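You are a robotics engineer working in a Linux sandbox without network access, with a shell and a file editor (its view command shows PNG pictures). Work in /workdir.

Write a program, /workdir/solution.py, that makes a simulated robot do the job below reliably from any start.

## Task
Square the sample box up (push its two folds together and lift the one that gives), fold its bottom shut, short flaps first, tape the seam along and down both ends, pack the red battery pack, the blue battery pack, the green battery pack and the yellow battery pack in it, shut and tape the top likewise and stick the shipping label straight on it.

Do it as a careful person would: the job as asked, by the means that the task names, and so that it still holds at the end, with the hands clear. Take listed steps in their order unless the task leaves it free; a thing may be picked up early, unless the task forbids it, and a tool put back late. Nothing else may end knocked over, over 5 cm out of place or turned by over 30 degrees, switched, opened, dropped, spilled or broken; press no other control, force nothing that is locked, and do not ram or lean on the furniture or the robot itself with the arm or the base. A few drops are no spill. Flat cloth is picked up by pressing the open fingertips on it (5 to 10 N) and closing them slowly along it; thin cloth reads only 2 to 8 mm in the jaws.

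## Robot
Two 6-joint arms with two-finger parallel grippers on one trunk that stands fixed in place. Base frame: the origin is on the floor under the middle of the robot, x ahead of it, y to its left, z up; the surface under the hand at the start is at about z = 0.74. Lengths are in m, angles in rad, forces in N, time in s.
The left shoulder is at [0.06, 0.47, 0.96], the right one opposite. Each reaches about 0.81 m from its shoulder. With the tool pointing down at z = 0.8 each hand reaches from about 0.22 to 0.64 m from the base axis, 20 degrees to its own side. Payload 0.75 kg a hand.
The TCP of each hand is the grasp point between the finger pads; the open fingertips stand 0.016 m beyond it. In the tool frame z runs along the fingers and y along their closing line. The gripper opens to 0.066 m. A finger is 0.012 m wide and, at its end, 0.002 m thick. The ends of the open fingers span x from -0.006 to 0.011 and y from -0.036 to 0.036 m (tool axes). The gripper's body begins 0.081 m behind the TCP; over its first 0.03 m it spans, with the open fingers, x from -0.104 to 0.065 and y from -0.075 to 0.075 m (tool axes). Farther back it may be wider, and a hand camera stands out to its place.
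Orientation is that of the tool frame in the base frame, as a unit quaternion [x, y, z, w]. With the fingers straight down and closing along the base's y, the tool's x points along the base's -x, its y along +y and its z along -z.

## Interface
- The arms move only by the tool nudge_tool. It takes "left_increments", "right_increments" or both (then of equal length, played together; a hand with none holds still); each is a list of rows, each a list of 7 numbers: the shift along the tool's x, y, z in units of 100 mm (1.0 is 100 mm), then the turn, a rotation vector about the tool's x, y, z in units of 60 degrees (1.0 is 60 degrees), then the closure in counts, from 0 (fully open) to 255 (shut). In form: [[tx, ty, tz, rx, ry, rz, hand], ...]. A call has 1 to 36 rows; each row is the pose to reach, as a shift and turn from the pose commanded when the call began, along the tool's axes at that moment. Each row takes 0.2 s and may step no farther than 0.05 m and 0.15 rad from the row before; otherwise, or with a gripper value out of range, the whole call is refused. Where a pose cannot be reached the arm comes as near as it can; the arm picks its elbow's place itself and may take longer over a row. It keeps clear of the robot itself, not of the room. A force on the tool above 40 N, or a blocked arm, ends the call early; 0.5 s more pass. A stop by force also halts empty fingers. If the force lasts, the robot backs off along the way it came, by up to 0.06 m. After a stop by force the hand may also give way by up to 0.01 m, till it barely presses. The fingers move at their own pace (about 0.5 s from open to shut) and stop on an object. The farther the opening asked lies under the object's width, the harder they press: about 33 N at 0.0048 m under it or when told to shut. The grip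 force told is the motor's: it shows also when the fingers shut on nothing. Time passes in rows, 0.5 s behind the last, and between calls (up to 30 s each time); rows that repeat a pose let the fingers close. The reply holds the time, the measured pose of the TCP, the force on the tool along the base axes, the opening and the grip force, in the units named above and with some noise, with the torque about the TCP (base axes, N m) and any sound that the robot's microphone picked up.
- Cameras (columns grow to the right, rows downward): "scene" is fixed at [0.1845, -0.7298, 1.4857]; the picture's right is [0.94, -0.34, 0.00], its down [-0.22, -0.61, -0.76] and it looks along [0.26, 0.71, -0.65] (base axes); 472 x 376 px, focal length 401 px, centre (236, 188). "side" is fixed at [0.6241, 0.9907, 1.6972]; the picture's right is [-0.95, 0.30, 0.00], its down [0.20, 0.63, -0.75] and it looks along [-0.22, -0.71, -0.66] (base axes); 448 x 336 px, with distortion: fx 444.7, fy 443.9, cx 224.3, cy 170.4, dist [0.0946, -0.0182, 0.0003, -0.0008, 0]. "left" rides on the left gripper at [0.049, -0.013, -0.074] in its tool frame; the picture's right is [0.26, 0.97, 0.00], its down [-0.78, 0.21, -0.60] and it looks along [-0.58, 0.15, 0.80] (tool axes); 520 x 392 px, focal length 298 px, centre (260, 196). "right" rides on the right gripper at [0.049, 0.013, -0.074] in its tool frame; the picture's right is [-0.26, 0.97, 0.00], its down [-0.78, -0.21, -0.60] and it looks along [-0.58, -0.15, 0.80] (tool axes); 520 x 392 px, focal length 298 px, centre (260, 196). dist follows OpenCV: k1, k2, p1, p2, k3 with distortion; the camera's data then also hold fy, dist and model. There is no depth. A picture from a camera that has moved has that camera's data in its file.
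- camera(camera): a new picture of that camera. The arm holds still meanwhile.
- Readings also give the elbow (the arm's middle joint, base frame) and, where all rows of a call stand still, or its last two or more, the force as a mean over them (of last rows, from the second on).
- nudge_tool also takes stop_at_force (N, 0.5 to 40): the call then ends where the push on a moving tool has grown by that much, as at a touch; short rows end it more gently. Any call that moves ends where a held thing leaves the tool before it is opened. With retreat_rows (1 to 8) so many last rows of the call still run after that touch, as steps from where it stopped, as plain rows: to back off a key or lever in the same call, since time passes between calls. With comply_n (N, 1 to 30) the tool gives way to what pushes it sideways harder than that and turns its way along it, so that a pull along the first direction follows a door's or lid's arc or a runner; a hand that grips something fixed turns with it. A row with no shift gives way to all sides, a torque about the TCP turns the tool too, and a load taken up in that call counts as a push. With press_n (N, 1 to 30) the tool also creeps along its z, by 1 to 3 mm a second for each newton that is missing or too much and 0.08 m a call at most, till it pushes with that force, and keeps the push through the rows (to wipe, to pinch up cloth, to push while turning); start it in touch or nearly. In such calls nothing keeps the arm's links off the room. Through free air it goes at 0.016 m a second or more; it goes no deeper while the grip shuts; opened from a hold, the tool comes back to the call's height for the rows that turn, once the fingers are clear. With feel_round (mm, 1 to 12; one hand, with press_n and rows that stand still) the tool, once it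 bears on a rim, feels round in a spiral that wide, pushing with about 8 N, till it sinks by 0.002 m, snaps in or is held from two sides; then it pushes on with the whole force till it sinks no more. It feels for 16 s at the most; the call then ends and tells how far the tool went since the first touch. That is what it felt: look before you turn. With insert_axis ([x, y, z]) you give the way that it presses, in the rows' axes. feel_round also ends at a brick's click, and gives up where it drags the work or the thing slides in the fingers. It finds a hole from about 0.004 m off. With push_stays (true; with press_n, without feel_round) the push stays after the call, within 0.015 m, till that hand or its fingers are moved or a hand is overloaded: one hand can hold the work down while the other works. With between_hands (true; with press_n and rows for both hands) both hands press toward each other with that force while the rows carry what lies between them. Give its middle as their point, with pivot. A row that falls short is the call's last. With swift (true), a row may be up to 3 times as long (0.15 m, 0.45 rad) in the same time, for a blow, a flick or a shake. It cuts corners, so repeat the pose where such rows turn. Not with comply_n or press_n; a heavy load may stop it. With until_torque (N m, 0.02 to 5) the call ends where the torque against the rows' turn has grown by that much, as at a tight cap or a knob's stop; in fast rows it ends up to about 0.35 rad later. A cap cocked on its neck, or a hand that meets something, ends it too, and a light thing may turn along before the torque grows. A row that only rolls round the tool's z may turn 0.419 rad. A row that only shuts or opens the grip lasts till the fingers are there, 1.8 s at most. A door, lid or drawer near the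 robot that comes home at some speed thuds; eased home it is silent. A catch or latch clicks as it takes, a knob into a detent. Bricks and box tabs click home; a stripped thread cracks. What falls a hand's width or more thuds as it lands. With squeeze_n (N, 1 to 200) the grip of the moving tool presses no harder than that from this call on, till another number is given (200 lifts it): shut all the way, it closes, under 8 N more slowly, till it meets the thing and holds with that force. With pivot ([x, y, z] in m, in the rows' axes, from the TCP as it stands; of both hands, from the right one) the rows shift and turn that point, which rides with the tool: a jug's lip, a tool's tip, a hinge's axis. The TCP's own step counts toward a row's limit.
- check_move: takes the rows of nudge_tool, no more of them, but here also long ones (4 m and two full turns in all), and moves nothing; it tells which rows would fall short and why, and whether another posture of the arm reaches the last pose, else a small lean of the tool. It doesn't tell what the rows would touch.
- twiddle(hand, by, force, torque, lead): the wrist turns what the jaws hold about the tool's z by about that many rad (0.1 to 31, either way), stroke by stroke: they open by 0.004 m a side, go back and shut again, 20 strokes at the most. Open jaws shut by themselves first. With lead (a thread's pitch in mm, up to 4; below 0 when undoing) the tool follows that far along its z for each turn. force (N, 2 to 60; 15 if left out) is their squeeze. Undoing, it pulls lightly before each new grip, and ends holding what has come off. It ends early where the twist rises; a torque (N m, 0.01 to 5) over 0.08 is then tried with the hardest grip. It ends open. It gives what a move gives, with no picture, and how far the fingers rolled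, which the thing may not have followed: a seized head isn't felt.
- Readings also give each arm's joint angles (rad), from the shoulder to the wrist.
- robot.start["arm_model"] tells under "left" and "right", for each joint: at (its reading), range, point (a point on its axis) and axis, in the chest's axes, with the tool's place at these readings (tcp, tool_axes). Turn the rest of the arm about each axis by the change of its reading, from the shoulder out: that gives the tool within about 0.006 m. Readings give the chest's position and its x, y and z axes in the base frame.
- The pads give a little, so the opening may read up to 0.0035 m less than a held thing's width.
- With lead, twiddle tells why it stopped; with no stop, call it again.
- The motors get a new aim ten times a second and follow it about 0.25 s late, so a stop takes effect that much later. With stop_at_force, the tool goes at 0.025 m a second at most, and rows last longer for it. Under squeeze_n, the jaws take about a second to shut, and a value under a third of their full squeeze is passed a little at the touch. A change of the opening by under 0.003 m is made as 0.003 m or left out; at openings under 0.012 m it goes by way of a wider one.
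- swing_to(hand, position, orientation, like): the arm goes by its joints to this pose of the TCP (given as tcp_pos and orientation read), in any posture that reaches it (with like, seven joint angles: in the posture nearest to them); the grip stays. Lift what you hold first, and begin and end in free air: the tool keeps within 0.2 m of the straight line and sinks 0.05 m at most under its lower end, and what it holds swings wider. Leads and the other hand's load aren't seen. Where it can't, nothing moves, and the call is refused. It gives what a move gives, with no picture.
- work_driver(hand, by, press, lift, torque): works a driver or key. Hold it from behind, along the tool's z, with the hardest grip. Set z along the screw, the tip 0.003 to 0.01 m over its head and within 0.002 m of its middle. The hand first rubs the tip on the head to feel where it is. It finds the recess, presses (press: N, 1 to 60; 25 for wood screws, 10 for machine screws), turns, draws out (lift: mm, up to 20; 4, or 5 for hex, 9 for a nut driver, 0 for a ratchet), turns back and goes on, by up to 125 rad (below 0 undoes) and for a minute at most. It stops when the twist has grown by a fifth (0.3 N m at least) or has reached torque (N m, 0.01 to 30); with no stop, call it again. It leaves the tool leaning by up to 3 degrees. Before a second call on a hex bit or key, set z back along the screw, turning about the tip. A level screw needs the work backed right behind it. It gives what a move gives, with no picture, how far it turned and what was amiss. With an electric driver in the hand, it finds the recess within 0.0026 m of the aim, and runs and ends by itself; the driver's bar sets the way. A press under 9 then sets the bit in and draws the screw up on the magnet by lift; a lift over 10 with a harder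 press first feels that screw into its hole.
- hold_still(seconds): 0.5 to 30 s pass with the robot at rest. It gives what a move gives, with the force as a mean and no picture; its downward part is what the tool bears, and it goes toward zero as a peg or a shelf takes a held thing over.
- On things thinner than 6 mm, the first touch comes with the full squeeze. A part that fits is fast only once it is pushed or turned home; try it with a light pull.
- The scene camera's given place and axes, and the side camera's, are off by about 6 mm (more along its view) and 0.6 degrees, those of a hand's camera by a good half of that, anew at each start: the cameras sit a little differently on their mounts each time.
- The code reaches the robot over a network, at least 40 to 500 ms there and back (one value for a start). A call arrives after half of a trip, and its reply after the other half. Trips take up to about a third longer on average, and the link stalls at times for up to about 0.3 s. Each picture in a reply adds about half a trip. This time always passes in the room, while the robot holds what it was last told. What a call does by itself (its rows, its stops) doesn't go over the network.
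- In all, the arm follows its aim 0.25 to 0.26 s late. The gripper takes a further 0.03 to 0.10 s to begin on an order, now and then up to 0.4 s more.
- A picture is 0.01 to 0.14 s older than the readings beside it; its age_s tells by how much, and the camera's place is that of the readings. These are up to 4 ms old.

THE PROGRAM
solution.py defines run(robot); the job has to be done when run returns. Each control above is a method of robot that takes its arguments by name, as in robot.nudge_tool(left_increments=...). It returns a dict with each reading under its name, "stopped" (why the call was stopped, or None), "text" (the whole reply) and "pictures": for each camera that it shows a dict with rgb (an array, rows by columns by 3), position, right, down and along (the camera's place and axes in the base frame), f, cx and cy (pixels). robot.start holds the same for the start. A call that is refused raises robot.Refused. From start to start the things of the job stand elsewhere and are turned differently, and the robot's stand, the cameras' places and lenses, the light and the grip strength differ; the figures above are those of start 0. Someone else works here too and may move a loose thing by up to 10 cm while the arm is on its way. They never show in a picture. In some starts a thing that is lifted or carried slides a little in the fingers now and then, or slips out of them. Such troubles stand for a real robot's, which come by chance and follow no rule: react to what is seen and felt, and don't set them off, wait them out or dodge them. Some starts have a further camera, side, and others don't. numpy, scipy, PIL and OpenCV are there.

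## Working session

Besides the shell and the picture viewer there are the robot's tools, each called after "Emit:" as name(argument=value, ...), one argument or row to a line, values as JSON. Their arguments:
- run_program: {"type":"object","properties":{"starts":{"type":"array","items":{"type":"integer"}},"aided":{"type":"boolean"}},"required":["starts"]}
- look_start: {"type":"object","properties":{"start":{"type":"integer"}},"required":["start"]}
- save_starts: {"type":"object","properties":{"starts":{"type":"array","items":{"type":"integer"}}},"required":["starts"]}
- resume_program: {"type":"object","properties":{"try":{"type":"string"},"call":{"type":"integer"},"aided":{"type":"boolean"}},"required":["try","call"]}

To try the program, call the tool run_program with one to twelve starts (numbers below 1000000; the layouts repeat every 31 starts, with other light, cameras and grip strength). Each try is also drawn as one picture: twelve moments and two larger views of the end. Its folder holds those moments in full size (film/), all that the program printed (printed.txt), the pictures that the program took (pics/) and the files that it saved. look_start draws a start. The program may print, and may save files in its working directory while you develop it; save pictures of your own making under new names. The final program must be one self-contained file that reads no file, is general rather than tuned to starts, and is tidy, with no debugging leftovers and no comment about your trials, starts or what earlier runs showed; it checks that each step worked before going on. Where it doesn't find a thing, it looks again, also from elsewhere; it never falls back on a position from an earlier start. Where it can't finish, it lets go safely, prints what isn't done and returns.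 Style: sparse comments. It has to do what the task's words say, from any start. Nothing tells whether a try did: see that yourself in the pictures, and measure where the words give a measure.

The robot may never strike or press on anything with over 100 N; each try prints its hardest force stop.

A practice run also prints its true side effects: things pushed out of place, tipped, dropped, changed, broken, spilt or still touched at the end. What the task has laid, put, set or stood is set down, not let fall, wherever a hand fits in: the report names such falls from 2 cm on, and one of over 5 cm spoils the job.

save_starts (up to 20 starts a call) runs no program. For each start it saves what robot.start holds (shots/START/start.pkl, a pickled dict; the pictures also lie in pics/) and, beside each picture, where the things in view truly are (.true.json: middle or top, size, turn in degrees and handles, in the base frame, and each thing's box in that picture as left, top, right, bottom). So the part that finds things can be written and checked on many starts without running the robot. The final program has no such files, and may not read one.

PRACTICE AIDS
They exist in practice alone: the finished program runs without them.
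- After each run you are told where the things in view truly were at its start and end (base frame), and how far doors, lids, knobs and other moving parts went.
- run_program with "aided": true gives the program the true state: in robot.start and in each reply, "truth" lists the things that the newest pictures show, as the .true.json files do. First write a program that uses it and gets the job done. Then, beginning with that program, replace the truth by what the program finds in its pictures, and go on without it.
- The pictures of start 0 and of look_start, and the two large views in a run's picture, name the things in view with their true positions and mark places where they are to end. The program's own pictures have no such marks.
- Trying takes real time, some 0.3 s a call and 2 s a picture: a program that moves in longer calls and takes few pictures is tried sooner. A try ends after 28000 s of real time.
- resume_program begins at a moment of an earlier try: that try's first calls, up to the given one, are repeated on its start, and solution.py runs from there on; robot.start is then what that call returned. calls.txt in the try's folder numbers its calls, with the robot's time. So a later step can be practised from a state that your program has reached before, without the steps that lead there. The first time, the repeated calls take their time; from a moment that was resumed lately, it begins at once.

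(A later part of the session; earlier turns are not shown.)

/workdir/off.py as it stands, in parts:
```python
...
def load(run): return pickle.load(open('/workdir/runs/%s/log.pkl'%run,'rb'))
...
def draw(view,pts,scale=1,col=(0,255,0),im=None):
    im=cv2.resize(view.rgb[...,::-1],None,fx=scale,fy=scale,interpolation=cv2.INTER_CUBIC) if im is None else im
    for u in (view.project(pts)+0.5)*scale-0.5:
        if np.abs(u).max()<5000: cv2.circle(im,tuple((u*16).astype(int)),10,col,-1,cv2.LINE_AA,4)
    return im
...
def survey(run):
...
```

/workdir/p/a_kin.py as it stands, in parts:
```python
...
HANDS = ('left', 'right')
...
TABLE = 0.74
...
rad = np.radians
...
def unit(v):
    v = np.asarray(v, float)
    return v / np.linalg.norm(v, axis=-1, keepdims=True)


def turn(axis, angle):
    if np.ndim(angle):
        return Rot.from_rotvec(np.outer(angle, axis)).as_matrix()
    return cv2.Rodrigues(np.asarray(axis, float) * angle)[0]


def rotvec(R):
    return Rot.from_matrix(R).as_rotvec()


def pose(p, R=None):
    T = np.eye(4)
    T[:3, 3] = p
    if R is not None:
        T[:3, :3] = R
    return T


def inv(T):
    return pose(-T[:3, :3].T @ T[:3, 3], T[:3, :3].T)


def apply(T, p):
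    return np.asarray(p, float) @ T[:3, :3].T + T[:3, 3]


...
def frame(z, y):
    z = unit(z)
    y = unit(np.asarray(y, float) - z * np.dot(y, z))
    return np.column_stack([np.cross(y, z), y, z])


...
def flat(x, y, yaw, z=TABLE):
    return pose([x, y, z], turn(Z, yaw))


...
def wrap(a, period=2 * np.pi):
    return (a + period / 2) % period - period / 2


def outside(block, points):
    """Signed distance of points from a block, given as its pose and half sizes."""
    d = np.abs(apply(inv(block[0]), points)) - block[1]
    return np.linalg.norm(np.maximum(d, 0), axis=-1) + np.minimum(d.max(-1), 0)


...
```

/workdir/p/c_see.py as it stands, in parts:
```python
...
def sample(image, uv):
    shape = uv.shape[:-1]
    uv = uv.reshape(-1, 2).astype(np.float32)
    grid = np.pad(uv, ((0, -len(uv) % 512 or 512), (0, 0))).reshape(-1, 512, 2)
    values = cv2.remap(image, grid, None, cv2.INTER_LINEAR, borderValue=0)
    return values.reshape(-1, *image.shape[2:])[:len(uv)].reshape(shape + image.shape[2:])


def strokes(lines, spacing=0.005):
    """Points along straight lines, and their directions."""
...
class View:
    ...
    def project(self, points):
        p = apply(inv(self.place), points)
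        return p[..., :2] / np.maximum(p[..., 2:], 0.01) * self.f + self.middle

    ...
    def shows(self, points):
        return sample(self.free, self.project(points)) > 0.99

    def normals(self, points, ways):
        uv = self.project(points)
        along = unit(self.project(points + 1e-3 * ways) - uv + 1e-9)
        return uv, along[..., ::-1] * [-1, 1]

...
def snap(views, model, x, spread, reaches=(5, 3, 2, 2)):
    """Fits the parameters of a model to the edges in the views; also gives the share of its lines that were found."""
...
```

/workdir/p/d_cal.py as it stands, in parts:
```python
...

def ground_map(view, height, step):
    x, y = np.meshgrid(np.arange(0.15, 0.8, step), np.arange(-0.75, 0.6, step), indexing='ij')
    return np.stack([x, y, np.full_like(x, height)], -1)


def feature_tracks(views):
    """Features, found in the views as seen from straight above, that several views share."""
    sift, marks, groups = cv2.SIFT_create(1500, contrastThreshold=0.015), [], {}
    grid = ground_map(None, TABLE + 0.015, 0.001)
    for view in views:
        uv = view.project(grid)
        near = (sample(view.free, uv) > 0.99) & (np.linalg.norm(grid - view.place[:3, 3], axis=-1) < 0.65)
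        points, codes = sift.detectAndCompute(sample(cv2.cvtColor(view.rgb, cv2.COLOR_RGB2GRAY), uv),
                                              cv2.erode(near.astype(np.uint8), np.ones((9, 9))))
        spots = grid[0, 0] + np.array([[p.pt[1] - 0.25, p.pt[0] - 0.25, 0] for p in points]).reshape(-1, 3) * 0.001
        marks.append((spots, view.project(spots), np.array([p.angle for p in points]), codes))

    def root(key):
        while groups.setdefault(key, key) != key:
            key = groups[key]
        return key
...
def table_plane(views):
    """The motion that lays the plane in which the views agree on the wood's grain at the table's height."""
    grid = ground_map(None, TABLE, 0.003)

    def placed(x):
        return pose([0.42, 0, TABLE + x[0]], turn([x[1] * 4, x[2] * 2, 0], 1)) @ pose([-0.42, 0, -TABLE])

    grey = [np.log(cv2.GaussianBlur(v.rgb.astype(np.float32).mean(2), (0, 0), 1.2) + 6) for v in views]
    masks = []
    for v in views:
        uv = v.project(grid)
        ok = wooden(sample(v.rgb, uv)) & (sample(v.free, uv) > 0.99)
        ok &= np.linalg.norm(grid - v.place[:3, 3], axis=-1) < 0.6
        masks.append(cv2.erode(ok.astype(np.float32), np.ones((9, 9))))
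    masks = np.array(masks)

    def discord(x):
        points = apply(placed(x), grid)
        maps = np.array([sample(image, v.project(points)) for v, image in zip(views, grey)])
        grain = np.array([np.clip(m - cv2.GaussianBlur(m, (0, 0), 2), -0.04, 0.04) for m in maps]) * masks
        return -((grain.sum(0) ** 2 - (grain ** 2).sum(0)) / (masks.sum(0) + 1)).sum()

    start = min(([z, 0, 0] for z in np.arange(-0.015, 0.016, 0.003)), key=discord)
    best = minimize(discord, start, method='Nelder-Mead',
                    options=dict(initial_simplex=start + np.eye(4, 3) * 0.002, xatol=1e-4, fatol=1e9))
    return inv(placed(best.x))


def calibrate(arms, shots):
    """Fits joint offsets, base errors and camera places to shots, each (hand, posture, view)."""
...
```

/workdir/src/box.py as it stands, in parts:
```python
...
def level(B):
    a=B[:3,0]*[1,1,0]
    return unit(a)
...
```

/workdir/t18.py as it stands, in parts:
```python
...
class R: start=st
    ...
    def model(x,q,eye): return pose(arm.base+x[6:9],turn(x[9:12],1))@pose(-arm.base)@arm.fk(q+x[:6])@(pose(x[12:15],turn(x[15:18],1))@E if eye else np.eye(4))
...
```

View /workdir/v/a.png

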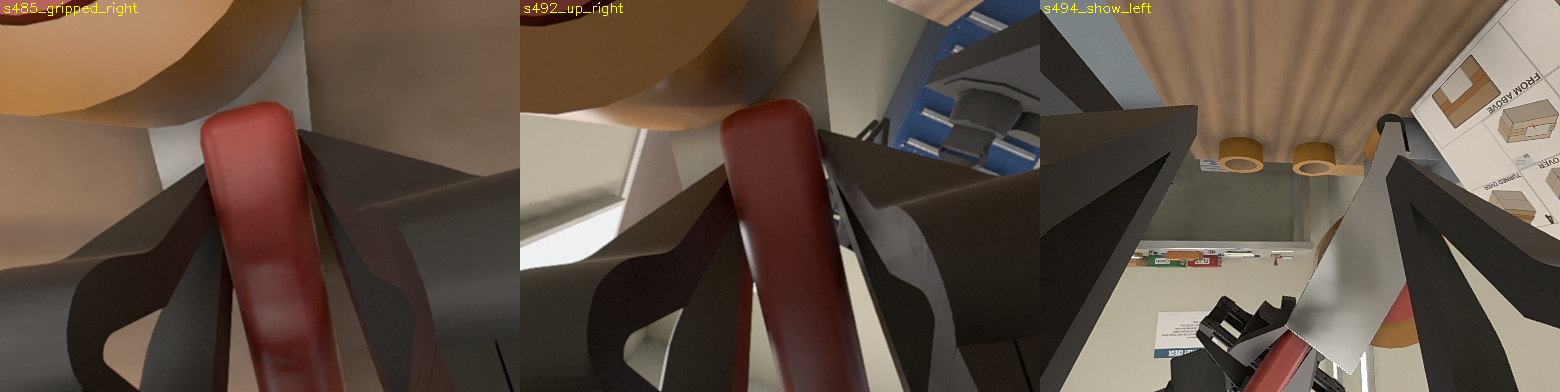

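```bash
cd /workdir; cat > t22.py <<'E'
exec(open('off.py').read())
import json
S={}
for s in range(31):
    st=pickle.load(open('shots/%d/start.pkl'%s,'rb'))
    for h in HANDS:
        d=json.load(open(glob.glob('shots/%d/pics/*%s.true.json'%(s,h))[0])); d=d if isinstance(d,list) else d.get('things',d)
        im=np.log(cv2.GaussianBlur(st['pictures'][h]['rgb'].astype(np.float32),(0,0),1)+6); F=np.dstack([im[...,0]-im[...,1],im[...,1]-im[...,2],im.max(2)])
        w=(F[...,0]>0.17)&(F[...,0]<0.62)&(F[...,1]>0.12)&(F[...,1]<0.72)&(F[...,2]>3.6)
        for t in d:
            if 'box' not in t: continue
            x0,y0,x1,y1=t['box']; f=F[max(0,y0+(y1-y0)//4):y1-(y1-y0)//4,max(0,x0+(x1-x0)//4):x1-(x1-x0)//4].reshape(-1,3); n=t['name']
            if n.startswith('sample box'): w[max(0,y0):y1,max(0,x0):x1]=False
            if len(f)<50: continue
            f=f[f[:,2]>3.9]
            if len(f)<50: continue
            if n=='battery pack':
                sat=np.hypot(f[:,0],f[:,1]); m=np.median(f[sat>=np.median(sat)],0); n='pack '+('red' if m[0]>0.6 else 'yellow' if m[1]>0.8 else 'blue' if m[1]<-0.25 else 'green' if m[0]<-0.2 else '?')
            elif n in('shipping label','clipboard'): m=np.median(f[f[:,2]>=np.median(f[:,2])],0); n='white'
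            elif n=='red tape gun': m=np.median(f[f[:,0]>0.75],0) if (f[:,0]>0.75).sum()>30 else None
            elif n.startswith('sample box') and 'inside' not in n: m=np.median(f,0); n='card'
            else: continue
            if m is not None: S.setdefault(n,[]).append(m)
        if w.sum()>5000: S.setdefault('wood',[]).append(np.median(F[w],0)); S.setdefault('wood5',[]).append(np.percentile(F[w],3,0)); S.setdefault('wood95',[]).append(np.percentile(F[w],97,0))
for k,v in S.items(): print(k,len(v),*np.percentile(v,[2,50,98],0).T.round(2))
E
python3 t22.py
```

```text
card 319 [0.18 0.25 0.31] [0.28 0.38 0.45] [4.43 5.01 5.28]
pack red 50 [0.75 0.82 0.9 ] [-0.15 -0.07  0.01] [4.57 4.77 5.05]
pack blue 31 [-0.46 -0.4  -0.35] [-0.5  -0.43 -0.37] [4.76 4.95 5.2 ]
pack green 46 [-0.65 -0.57 -0.25] [0.31 0.41 0.51] [4.11 4.6  4.9 ]
pack yellow 45 [0.16 0.25 0.35] [1.08 1.28 1.7 ] [4.33 5.19 5.56]
white 54 [-0.02  0.04  0.09] [0.   0.08 0.13] [5.19 5.41 5.56]
wood 62 [0.2  0.28 0.32] [0.23 0.33 0.4 ] [4.47 4.68 4.94]
wood5 62 [0.17 0.2  0.22] [0.14 0.21 0.27] [3.68 4.04 4.34]
wood95 62 [0.25 0.34 0.43] [0.33 0.44 0.59] [4.73 4.94 5.19]
pack ? 2 [0.08 0.18 0.27] [0.16 0.24 0.32] [3.95 4.22 4.49]
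```

```bash
cd /workdir; python3 - <<'E'
s=open('p/c_see.py').read()
s=s.replace('''    def normals(self, points, ways):''','''    def relief(self, blur):
        """Edge strength for six directions of the edge's normal."""
        dx, dy = (cv2.Sobel(self.tone, -1, *k) / 4 for k in ((1, 0), (0, 1)))
        layers = []
        for a in np.arange(6) * np.pi / 6:
            across, along = (np.linalg.norm(dx * np.cos(b) + dy * np.sin(b), axis=2) for b in (a, a + np.pi / 2))
            layer = (np.clip((across - along - 0.02) / 0.1, 0, 1) * self.free).astype(np.float32)
            layers.append(cv2.GaussianBlur(cv2.dilate(layer, np.ones((blur, blur))), (0, 0), blur / 2))
        return layers

    def normals(self, points, ways):''')
s+='''

def search(views, model, x, span, twist):
    """Fits a model whose place on the table is known only roughly."""
    x = np.array(x, float)
    step = 0.004 if span < 0.05 else 0.008
    offsets = np.array(list(product(*[np.arange(-span, span + 1e-6, step)] * 2, [0])))
    turns = np.arange(-twist, twist + 1e-6, step * 8)
    score = np.zeros((len(turns), len(offsets)))
    for view in views:
        layers = view.relief(3 if span < 0.05 else 6)
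        for i, a in enumerate(turns):
            trial = x + np.eye(len(x))[2] * a
            points, ways = model.lines(trial)
            k = np.flatnonzero(model.visible(trial, points, view))[::2]
            normal = view.normals(points[k], ways[k])[1]
            bins = np.round(np.arctan2(normal[:, 1], normal[:, 0]) * 6 / np.pi).astype(int) % 6
            for b in set(bins):
                score[i] += sample(layers[b], view.project(points[k][bins == b] + offsets[:, None])).sum(1)
    fits = []
    for _ in range(3):
        i, j = np.unravel_index(score.argmax(), score.shape)
        fits.append(snap(views, model, x + np.r_[offsets[j, :2], turns[i], np.zeros(len(x) - 3)], model.spread,
                         (7, 5, 3, 2, 2)))
        score[np.ix_(np.abs(turns - turns[i]) < 0.07, np.linalg.norm(offsets - offsets[j], axis=1) < 0.009)] = 0
    return max(fits, key=lambda fit: fit[1])


def ground_map(height, step):
    x, y = np.meshgrid(np.arange(0.15, 0.8, step), np.arange(-0.85, 0.6, step), indexing='ij')
    return np.stack([x, y, np.full_like(x, height)], -1)


def shade(rgb, name):
    r, g, b = np.moveaxis(np.log(cv2.GaussianBlur(rgb.astype(np.float32), (0, 0), 0.8) + 6), -1, 0)
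    rg, gb = r - g, g - b
    brown = (rg > 0.12) & (rg < 0.5) & (gb > 0.12) & (gb < 0.66) & (r > 3.7)
    if name == 'card':
        return brown * np.clip((r - np.median(r[brown]) if brown.any() else 0) * 1.5 + 0.5, 0, 1)
    return {'red': (rg > 0.58) & (gb < 0.3), 'blue': (rg < -0.22) & (gb < -0.24), 'green': (rg < -0.22) & (gb > 0.15),
            'yellow': (gb > 0.85) & (rg < 0.42) & (gb > 2.6 * rg), 'brown': brown,
            'white': (np.abs(rg - 0.03) < 0.12) & (np.abs(gb - 0.06) < 0.14) & (g > 4.95)}[name]


def top_view(views, name, height, step):
    """How much of a shade the views show at each place of a level plane, and whether any of them shows it."""
    grid = ground_map(height, step)
    total, count = np.zeros((2, *grid.shape[:2]), np.float32)
    for view in views:
        uv = view.project(grid)
        rays = grid - view.place[:3, 3]
        weight = sample(view.free, uv) * (unit(rays)[..., 2] ** 4 * (rays[..., 2] < 0))
        total += weight * sample(shade(view.rgb, name).astype(np.float32), uv)
        count += weight
    return grid, total / np.maximum(count, 1e-6), count > 0.02


def spot(views, model, turns, allowed=None, step=0.003):
    """Where on the table the model's shape shows best in its shade: x, y, yaw and a score up to 1."""
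    grid, field, seen = top_view(views, model.shade, TABLE + model.height, step)
    field = np.where(seen, field, 0.3 if model.shade == 'card' else 0).astype(np.float32)
    n = int(model.radius / step) + 6
    local = np.stack(np.meshgrid(*[np.arange(-n, n + 1) * step] * 2, indexing='ij'), -1)
    best = np.zeros(3), -1
    for a in turns:
        inside = model.shape(local @ turn(Z, a)[:2, :2]).astype(np.float32)
        ring = cv2.dilate(inside, np.ones((9, 9))) - inside
        score = cv2.filter2D(field, -1, inside / inside.sum() - ring / ring.sum(), borderType=cv2.BORDER_CONSTANT)
        if allowed:
            score[~allowed(grid)] = -1
        k = np.unravel_index(score.argmax(), score.shape)
        best = max(best, (np.r_[grid[k][:2], a], score[k]), key=lambda e: e[1])
    return best


# ---------------------------------------------------------------- things

class Solid:
    """A thing made of blocks, outlined by their silhouettes; its parameters begin with x, y and yaw."""
    spread = np.array([0.01, 0.01, 0.1, 0.001])
    rims = {}

    @classmethod
    def rim(cls, half):
        key = tuple(half)
        if key not in cls.rims:
            rows = []
            for k, s, t in product(range(3), (1, -1), (1, -1)):
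                way, a, b = np.roll(np.eye(3), -k, 0) * [[1], [s], [t]]
                if half[k] > 0.004:
                    points, ways = strokes([[(a + b - way) * half, (a + b + way) * half]], 0.007)
                    rows.append(np.stack([points, ways, ways * 0 + a, ways * 0 + b]))
            cls.rims[key] = np.concatenate(rows, 1)
        return cls.rims[key]

    def outline(self, x):
        parts = [self.rim(half) @ T[:3, :3].T + np.outer([1, 0, 0, 0], T[:3, 3])[:, None] for T, half in self.blocks(x)]
        return np.concatenate(parts, 1)

    def lines(self, x):
        return self.outline(x)[:2]

    def visible(self, x, points, view):
        eye = view.place[:3, 3]
        facing = (self.outline(x)[2:] * (eye - points)).sum(-1) > 0
        return (facing[0] != facing[1]) & ~hidden(points, eye, self.blocks(x))


def hidden(points, eye, blocks):
    behind = np.zeros(len(points), bool)
    for T, half in blocks:
        p = apply(inv(T), points)
        d = apply(inv(T), eye) - p + 1e-9
        t = (np.multiply.outer([[-1], [1]], np.maximum(np.asarray(half) - 2e-4, 0)) - p) / d
        behind |= t.min(0).max(1).clip(1e-4) < t.max(0).min(1).clip(None, 1)
    return behind


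class Slab(Solid):
    """A block that lies level; the fourth parameter is its height over the expected one."""

    def __init__(self, shade, size, height):
        self.shade, self.half, self.height = shade, np.array(size) / 2, height
        self.radius = np.linalg.norm(self.half)

    def shape(self, p):
        return (np.abs(p) < self.half[:2]).all(-1)

    def blocks(self, x):
        return [(flat(*x[:3], TABLE + self.height - self.half[2] + x[3]), self.half)]


class Carton(Solid):
    """The box. Parameters: x, y, yaw of its length, height error, skew, and the angles of the flaps at one end,
    inward from straight: the long ones at +y and -y, the short ones at +x and -x."""
    LONG, WIDE, BOARD, FLAP = 0.11, 0.075, 0.0036, 0.075
    RIM, LOW_RIM = 0.0455, 0.0418
    shade, height, radius = 'card', 0.011, 0.23

    def __init__(self, lying, other_end):
        self.lying, self.other_end = lying, other_end
        self.spread = np.array([0.01, 0.01, 0.1, 0.001, 0.03, 0.1, 0.1, 0.1, 0.1])

    def shape(self, p):
        return (np.abs(p) < [0.185, 0.12]).all(-1)

    def place(self, x):
        if self.lying:
            return flat(*x[:3], TABLE + x[3] + self.BOARD + self.WIDE * np.cos(x[4])) @ pose([0, 0, 0], turn(X, rad(90)))
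        return flat(*x[:3], TABLE + x[3] + self.RIM + (self.BOARD / 2 if self.other_end else self.FLAP))

    def blocks(self, x):
        B, out, t = self.place(x), [], self.BOARD / 2
        side = np.array([np.sin(x[4]), np.cos(x[4]), 0])
        across = np.cross(side, Z)
        walls = [(k * side * self.WIDE, k * Y, self.LONG, self.RIM) for k in (1, -1)]
        walls += [(k * X * self.LONG, k * across, self.WIDE, self.LOW_RIM) for k in (1, -1)]
        for (middle, normal, half, rim), angle in zip(walls, x[5:]):
            W = B @ pose(middle + normal * t, frame(Z, normal))
            out.append((W, (half, t, rim)))
            for end, a in ((1, angle), (-1, self.other_end)):
                hinge = W @ pose(end * rim * Z, turn(X, end * a))
                out.append((hinge @ pose(end * Z * self.FLAP / 2), (half - 0.002, t, self.FLAP / 2)))
        return out


class Gun(Solid):
    """The tape gun on its side: the head at +x, the roll on top."""
    ROLL, ROLLER = np.array([0.037, 0.0095, 0.029]), np.array([0.1425, -0.0505, 0.029])
    HANDLE = pose([-0.0893, -0.017, 0.029]), (0.0642, 0.0095, 0.0175)
    CIRCLES = (0.054, 0.053), (0.054, 0.005), (0.037, 0.055)
    shade, height, radius = 'red', 0.05, 0.17

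    def shape(self, p):
        handle = (np.abs(p - self.HANDLE[0][:2, 3]) < self.HANDLE[1][:2]).all(-1)
        return handle | (np.linalg.norm(p - self.ROLL[:2], axis=-1) < 0.037)

    def place(self, x):
        return flat(*x[:3], TABLE + x[3])

    def blocks(self, x):
        return [(self.place(x) @ self.HANDLE[0], self.HANDLE[1])]

    def outline(self, x):
        a = np.arange(60) * np.pi / 30
        out = np.c_[np.cos(a), np.sin(a), 0 * a]
        rings = [np.stack([np.r_[self.ROLL[:2], z] + r * out, np.cross(Z, out), out * (r > 0.05) - Z * (r < 0.05),
                           0 * out + Z * np.sign(z - 0.029)]) for r, z in self.CIRCLES]
        T = self.place(x)
        rings = np.concatenate(rings, 1) @ T[:3, :3].T + np.outer([1, 0, 0, 0], T[:3, 3])[:, None]
        return np.concatenate([super().outline(x), rings], 1)

    def visible(self, x, points, view):
        core = [(self.place(x) @ pose(self.ROLL, turn(Z, a)), (0.0375, 0.0375, 0.024)) for a in (0, 0.52, 1.05)]
        return super().visible(x, points, view) & ~hidden(points, view.place[:3, 3], core)


PACKS = 'red', 'blue', 'green', 'yellow'
PACK = 0.108, 0.051, 0.02
LABEL = Slab('white', (0.114, 0.076, 0.0005), 0.075)
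'''
open('p/c_see.py','w').write(s)
s=open('p/d_cal.py').read()
a=s.index('def ground_map'); b=s.index('def feature_tracks'); s=s[:a]+s[b:]; s=s.replace('ground_map(None, ','ground_map(')
s=s.replace("ok &= np.linalg","ok &= NOBOX(grid)&(np.linalg").replace("axis=-1) < 0.6\n","axis=-1) < 0.6)\n")
open('p/d_cal.py','w').write(s)
E
cat > t21.py <<'E'
exec(open('off.py').read())
for run in sys.argv[1:]:
    arms,shots,truth=survey(run); tb=[t for t in truth if t['name']=='sample box'][0]; a=rad(tb['yaw']); c=np.array(tb['centre'])+0.075*np.array([np.cos(a),np.sin(a),0])
    NOBOX=lambda G: outside((flat(c[0],c[1],a),[.185,.12,.1]),G)>0.025
    t=time.time(); err,x,level,cnt=calibrate(arms,shots); print(run,'%.1fs'%(time.time()-t),'err %.2f'%err,'level',(apply(level,[.42,0,.74])[2]-.74).round(4),np.degrees(rotvec(level[:3,:3])).round(2))
    pickle.dump((arms,shots,truth),open('runs/%s/cal.pkl'%run,'wb'))
E
cat > t23.py <<'E'
exec(open('off.py').read())
ims=[]
for run in sys.argv[1:]:
    arms,shots,truth=pickle.load(open('runs/%s/cal.pkl'%run,'rb')); V=[v for *_,v in shots]; print(run); F=[]
    def rep(name,m,x,sc,tn,off=np.zeros(3),per=180):
        sp=m.spread.copy(); sp[3]=0.01; t0=time.time(); x2,sh=snap(V,m,x,sp,(8,5,3,2,2))
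        p=np.r_[x2[:2],0]+turn(Z,x2[2])@off; t=min([t for t in truth if t['name']==tn],key=lambda t:np.linalg.norm(np.array(t['centre'][:2])-p[:2]))
        print('  %-6s score %.2f share %.2f moved'%(name,sc,sh),((x2-x)[:2]*1000).round(1),'err',((p[:2]-t['centre'][:2])*1000).round(1),'%.1f'%wrap(np.degrees(x2[2])-t['yaw'],per),'z %.1f'%(x2[3]*1000),np.degrees(x2[4:]).round(1)); F.append((m,x2))
    for c in PACKS:
        m=Slab(c,PACK,0.02); x,sc=spot(V,m,rad(np.arange(0,180,6))); rep(c,m,np.r_[x,0],sc,'battery pack')
    x,sc=spot(V,LABEL,rad(np.arange(-48,49,6))); rep('label',LABEL,np.r_[x,0],sc,'shipping label',per=90)
    m=Gun(); x,sc=spot(V,m,rad(np.arange(-60,61,4))); rep('gun',m,np.r_[x,0],sc,'red tape gun')
    m=Carton(True,0); x,sc=spot(V,m,rad(np.arange(-150,-29,3)),step=0.005); m.spread[4:]=0.002; rep('box',m,np.r_[x,0,rad(88),0,0,0,0],sc,'sample box',np.array([-0.075,0,0]))
    for k in (6,16,21) if not ims else ():
        im=None
        for m,x in F:
            P=m.lines(x)[0]; im=draw(V[k],P[m.visible(x,P,V[k])&V[k].shows(P)],1,im=im)
        ims.append(im)
grid(ims,3)
E
python3 t21.py 043_start0 043_start12 & python3 t21.py 043_start23 043_start11; wait; time python3 t23.py 043_start0 043_start12 043_start23 043_start11
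```

```text
043_start0 36.5s err 0.22 level -0.0003 [-0.16  0.16  0.  ]
043_start12 32.5s err 0.27 level -0.0022 [0.28 0.22 0.  ]
043_start23 38.8s err 0.24 level 0.0002 [ 0.15 -0.04  0.  ]
043_start11 36.1s err 0.33 level 0.0026 [-0.29 -0.11  0.  ]
043_start0
  red    score 0.55 share 0.95 moved [ 0.7 -4.2] err [-0.3 -1.2] 0.3 z -0.4 []
  blue   score 0.58 share 0.93 moved [4.4 2.2] err [ 0.4 -0.8] 0.1 z 0.0 []
  green  score 0.62 share 0.94 moved [-1.1  4.8] err [-0.1 -0.2] -0.2 z -0.5 []
  yellow score 0.67 share 0.86 moved [1.2 6.3] err [ 0.2 -0.7] 0.2 z -0.4 []
  label  score 0.84 share 0.82 moved [ 0.7 -0.1] err [-0.3 -1.1] -0.1 z -0.5 []
  gun    score 0.82 share 0.78 moved [-1.6 -0.5] err [-0.6 -1.5] 0.3 z 1.7 []
  box    score 0.38 share 0.52 moved [ 0.5 -0.3] err [ 0.2 -2.3] -0.1 z 1.7 [87.9 -0.1 -0.   0.  -0.1]
043_start12
  red    score 0.52 share 0.87 moved [-0.8  4.5] err [-2.8 -0.5] 0.4 z -0.5 []
  blue   score 0.45 share 0.83 moved [-2.7 -0.3] err [-3.7 -0.3] 0.7 z 0.7 []
  green  score 0.59 share 0.81 moved [2.8 5.8] err [-2.2  0.8] 0.5 z -1.0 []
  yellow score 0.76 share 0.52 moved [2.2 1.8] err [-4.8 -5.2] 0.2 z -1.7 []
  label  score 0.84 share 0.61 moved [ 0.5 -0.2] err [-3.5 -0.2] -0.0 z 0.2 []
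  gun    score 0.62 share 0.67 moved [ 0.7 -2.2] err [-2.3  1.8] 1.6 z 0.3 []
  box    score 0.46 share 0.48 moved [-1.4 -0.5] err [-0.9 -1.4] -0.2 z 0.9 [88.  0.  0.  0. -0.]
043_start23
  red    score 0.46 share 0.28 moved [-6.5 -2.5] err [  36.5 -530.5] -38.2 z -4.9 []
  blue   score 0.56 share 0.92 moved [-1.7  4.5] err [-2.7  5.5] 0.3 z 1.0 []
  green  score 0.57 share 0.81 moved [-3.2 -0.1] err [-2.2  5.9] -0.0 z 0.1 []
  yellow score 0.76 share 0.86 moved [1.4 7.2] err [-2.6  6.2] 0.3 z 0.9 []
  label  score 0.88 share 0.72 moved [0.5 2. ] err [-1.5  7. ] 0.6 z 0.4 []
  gun    score 0.65 share 0.78 moved [ 0.9 -0.7] err [2.9 3.3] 1.1 z -1.1 []
  box    score 0.48 share 0.47 moved [-0.7 -3.3] err [-0.1  4.3] 0.7 z 2.1 [88.  0.  0. -0. -0.]
043_start11
  red    score 0.55 share 0.90 moved [ 1.7 -5.1] err [-1.3 -1.1] 0.2 z 0.3 []
  blue   score 0.56 share 0.87 moved [-1.1  3.1] err [-2.1 -0.9] -0.2 z 0.4 []
  green  score 0.63 share 0.83 moved [4.6 2.4] err [-1.4 -0.6] -0.1 z -0.4 []
  yellow score 0.71 share 0.72 moved [ 5.7 -3.2] err [-1.3 -0.2] 0.1 z -0.1 []
  label  score 0.82 share 0.78 moved [-1.3 -1.7] err [-2.3 -0.7] 0.5 z -0.7 []
  gun    score 0.86 share 0.72 moved [-1.8  0.6] err [ 1.2 -2.4] 0.4 z 1.9 []
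  box    score 0.48 share 0.55 moved [-0.  -0.4] err [-1.2 -1.5] 0.1 z 2.0 [88.  -0.  -0.   0.  -0.1]
real	0m31.343s
user	0m30.427s
sys	0m1.391s
```

```bash
cd /workdir; ls; ls p src; cat mk.sh; wc -l p/*.py src/*.py
```

```text
__pycache__
an.py
ba.py
ba2.py
ba3.py
ba4.py
cal_0.pkl
cal_8.pkl
crop.py
fr.py
last.sh
lay.py
mk.sh
off.py
p
pics
runs
shots
solution.py
src
start0
t0.py
t1.py
t10.py
t11.py
t12.py
t13.py
t14.py
t15.py
t16.py
t17.py
t18.py
t19.py
t2.py
t20.py
t21.py
t22.py
t23.py
t3.py
t4.py
t5.py
t6.py
t7.py
t8.py
t9.py
tab.py
tools.py
v
p:
a_kin.py
b_rig.py
c_see.py
d_cal.py
dev.py
x1.py

src:
box.py
dev.py
e1.py
e10.py
e11.py
e12.py
e13.py
e14.py
e15.py
e16.py
e17.py
e18.py
e19.py
e2.py
e20.py
e21.py
e22.py
e23.py
e24.py
e25.py
e26.py
e27.py
e28.py
e29.py
e3.py
e30.py
e31.py
e32.py
e33.py
e34.py
e35.py
e4.py
e5.py
e6.py
e7.py
e8.py
e9.py
kin.py
over.py
rig.py
rig0.py
tape.py
tape2.py
tape3.py
top.py
#!/bin/sh
cd /workdir/p; cat "$@" > ../solution.py; python3 -m py_compile ../solution.py
   227 p/a_kin.py
   194 p/b_rig.py
   300 p/c_see.py
   167 p/d_cal.py
    27 p/dev.py
    32 p/x1.py
   134 src/box.py
    84 src/dev.py
    31 src/e1.py
    36 src/e10.py
    17 src/e11.py
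    11 src/e12.py
     5 src/e13.py
     9 src/e14.py
    20 src/e15.py
    14 src/e16.py
    16 src/e17.py
     9 src/e18.py
    14 src/e19.py
    15 src/e2.py
    17 src/e20.py
    21 src/e21.py
    10 src/e22.py
    19 src/e23.py
    12 src/e24.py
     8 src/e25.py
    16 src/e26.py
    11 src/e27.py
     8 src/e28.py
    10 src/e29.py
    19 src/e3.py
     4 src/e30.py
    14 src/e31.py
     9 src/e32.py
    11 src/e33.py
    10 src/e34.py
    17 src/e35.py
     8 src/e4.py
    27 src/e5.py
    27 src/e6.py
    32 src/e7.py
    17 src/e8.py
     9 src/e9.py
   112 src/kin.py
    51 src/over.py
   171 src/rig.py
    70 src/rig0.py
    42 src/tape.py
    46 src/tape2.py
    46 src/tape3.py
    23 src/top.py
  2259 total
```

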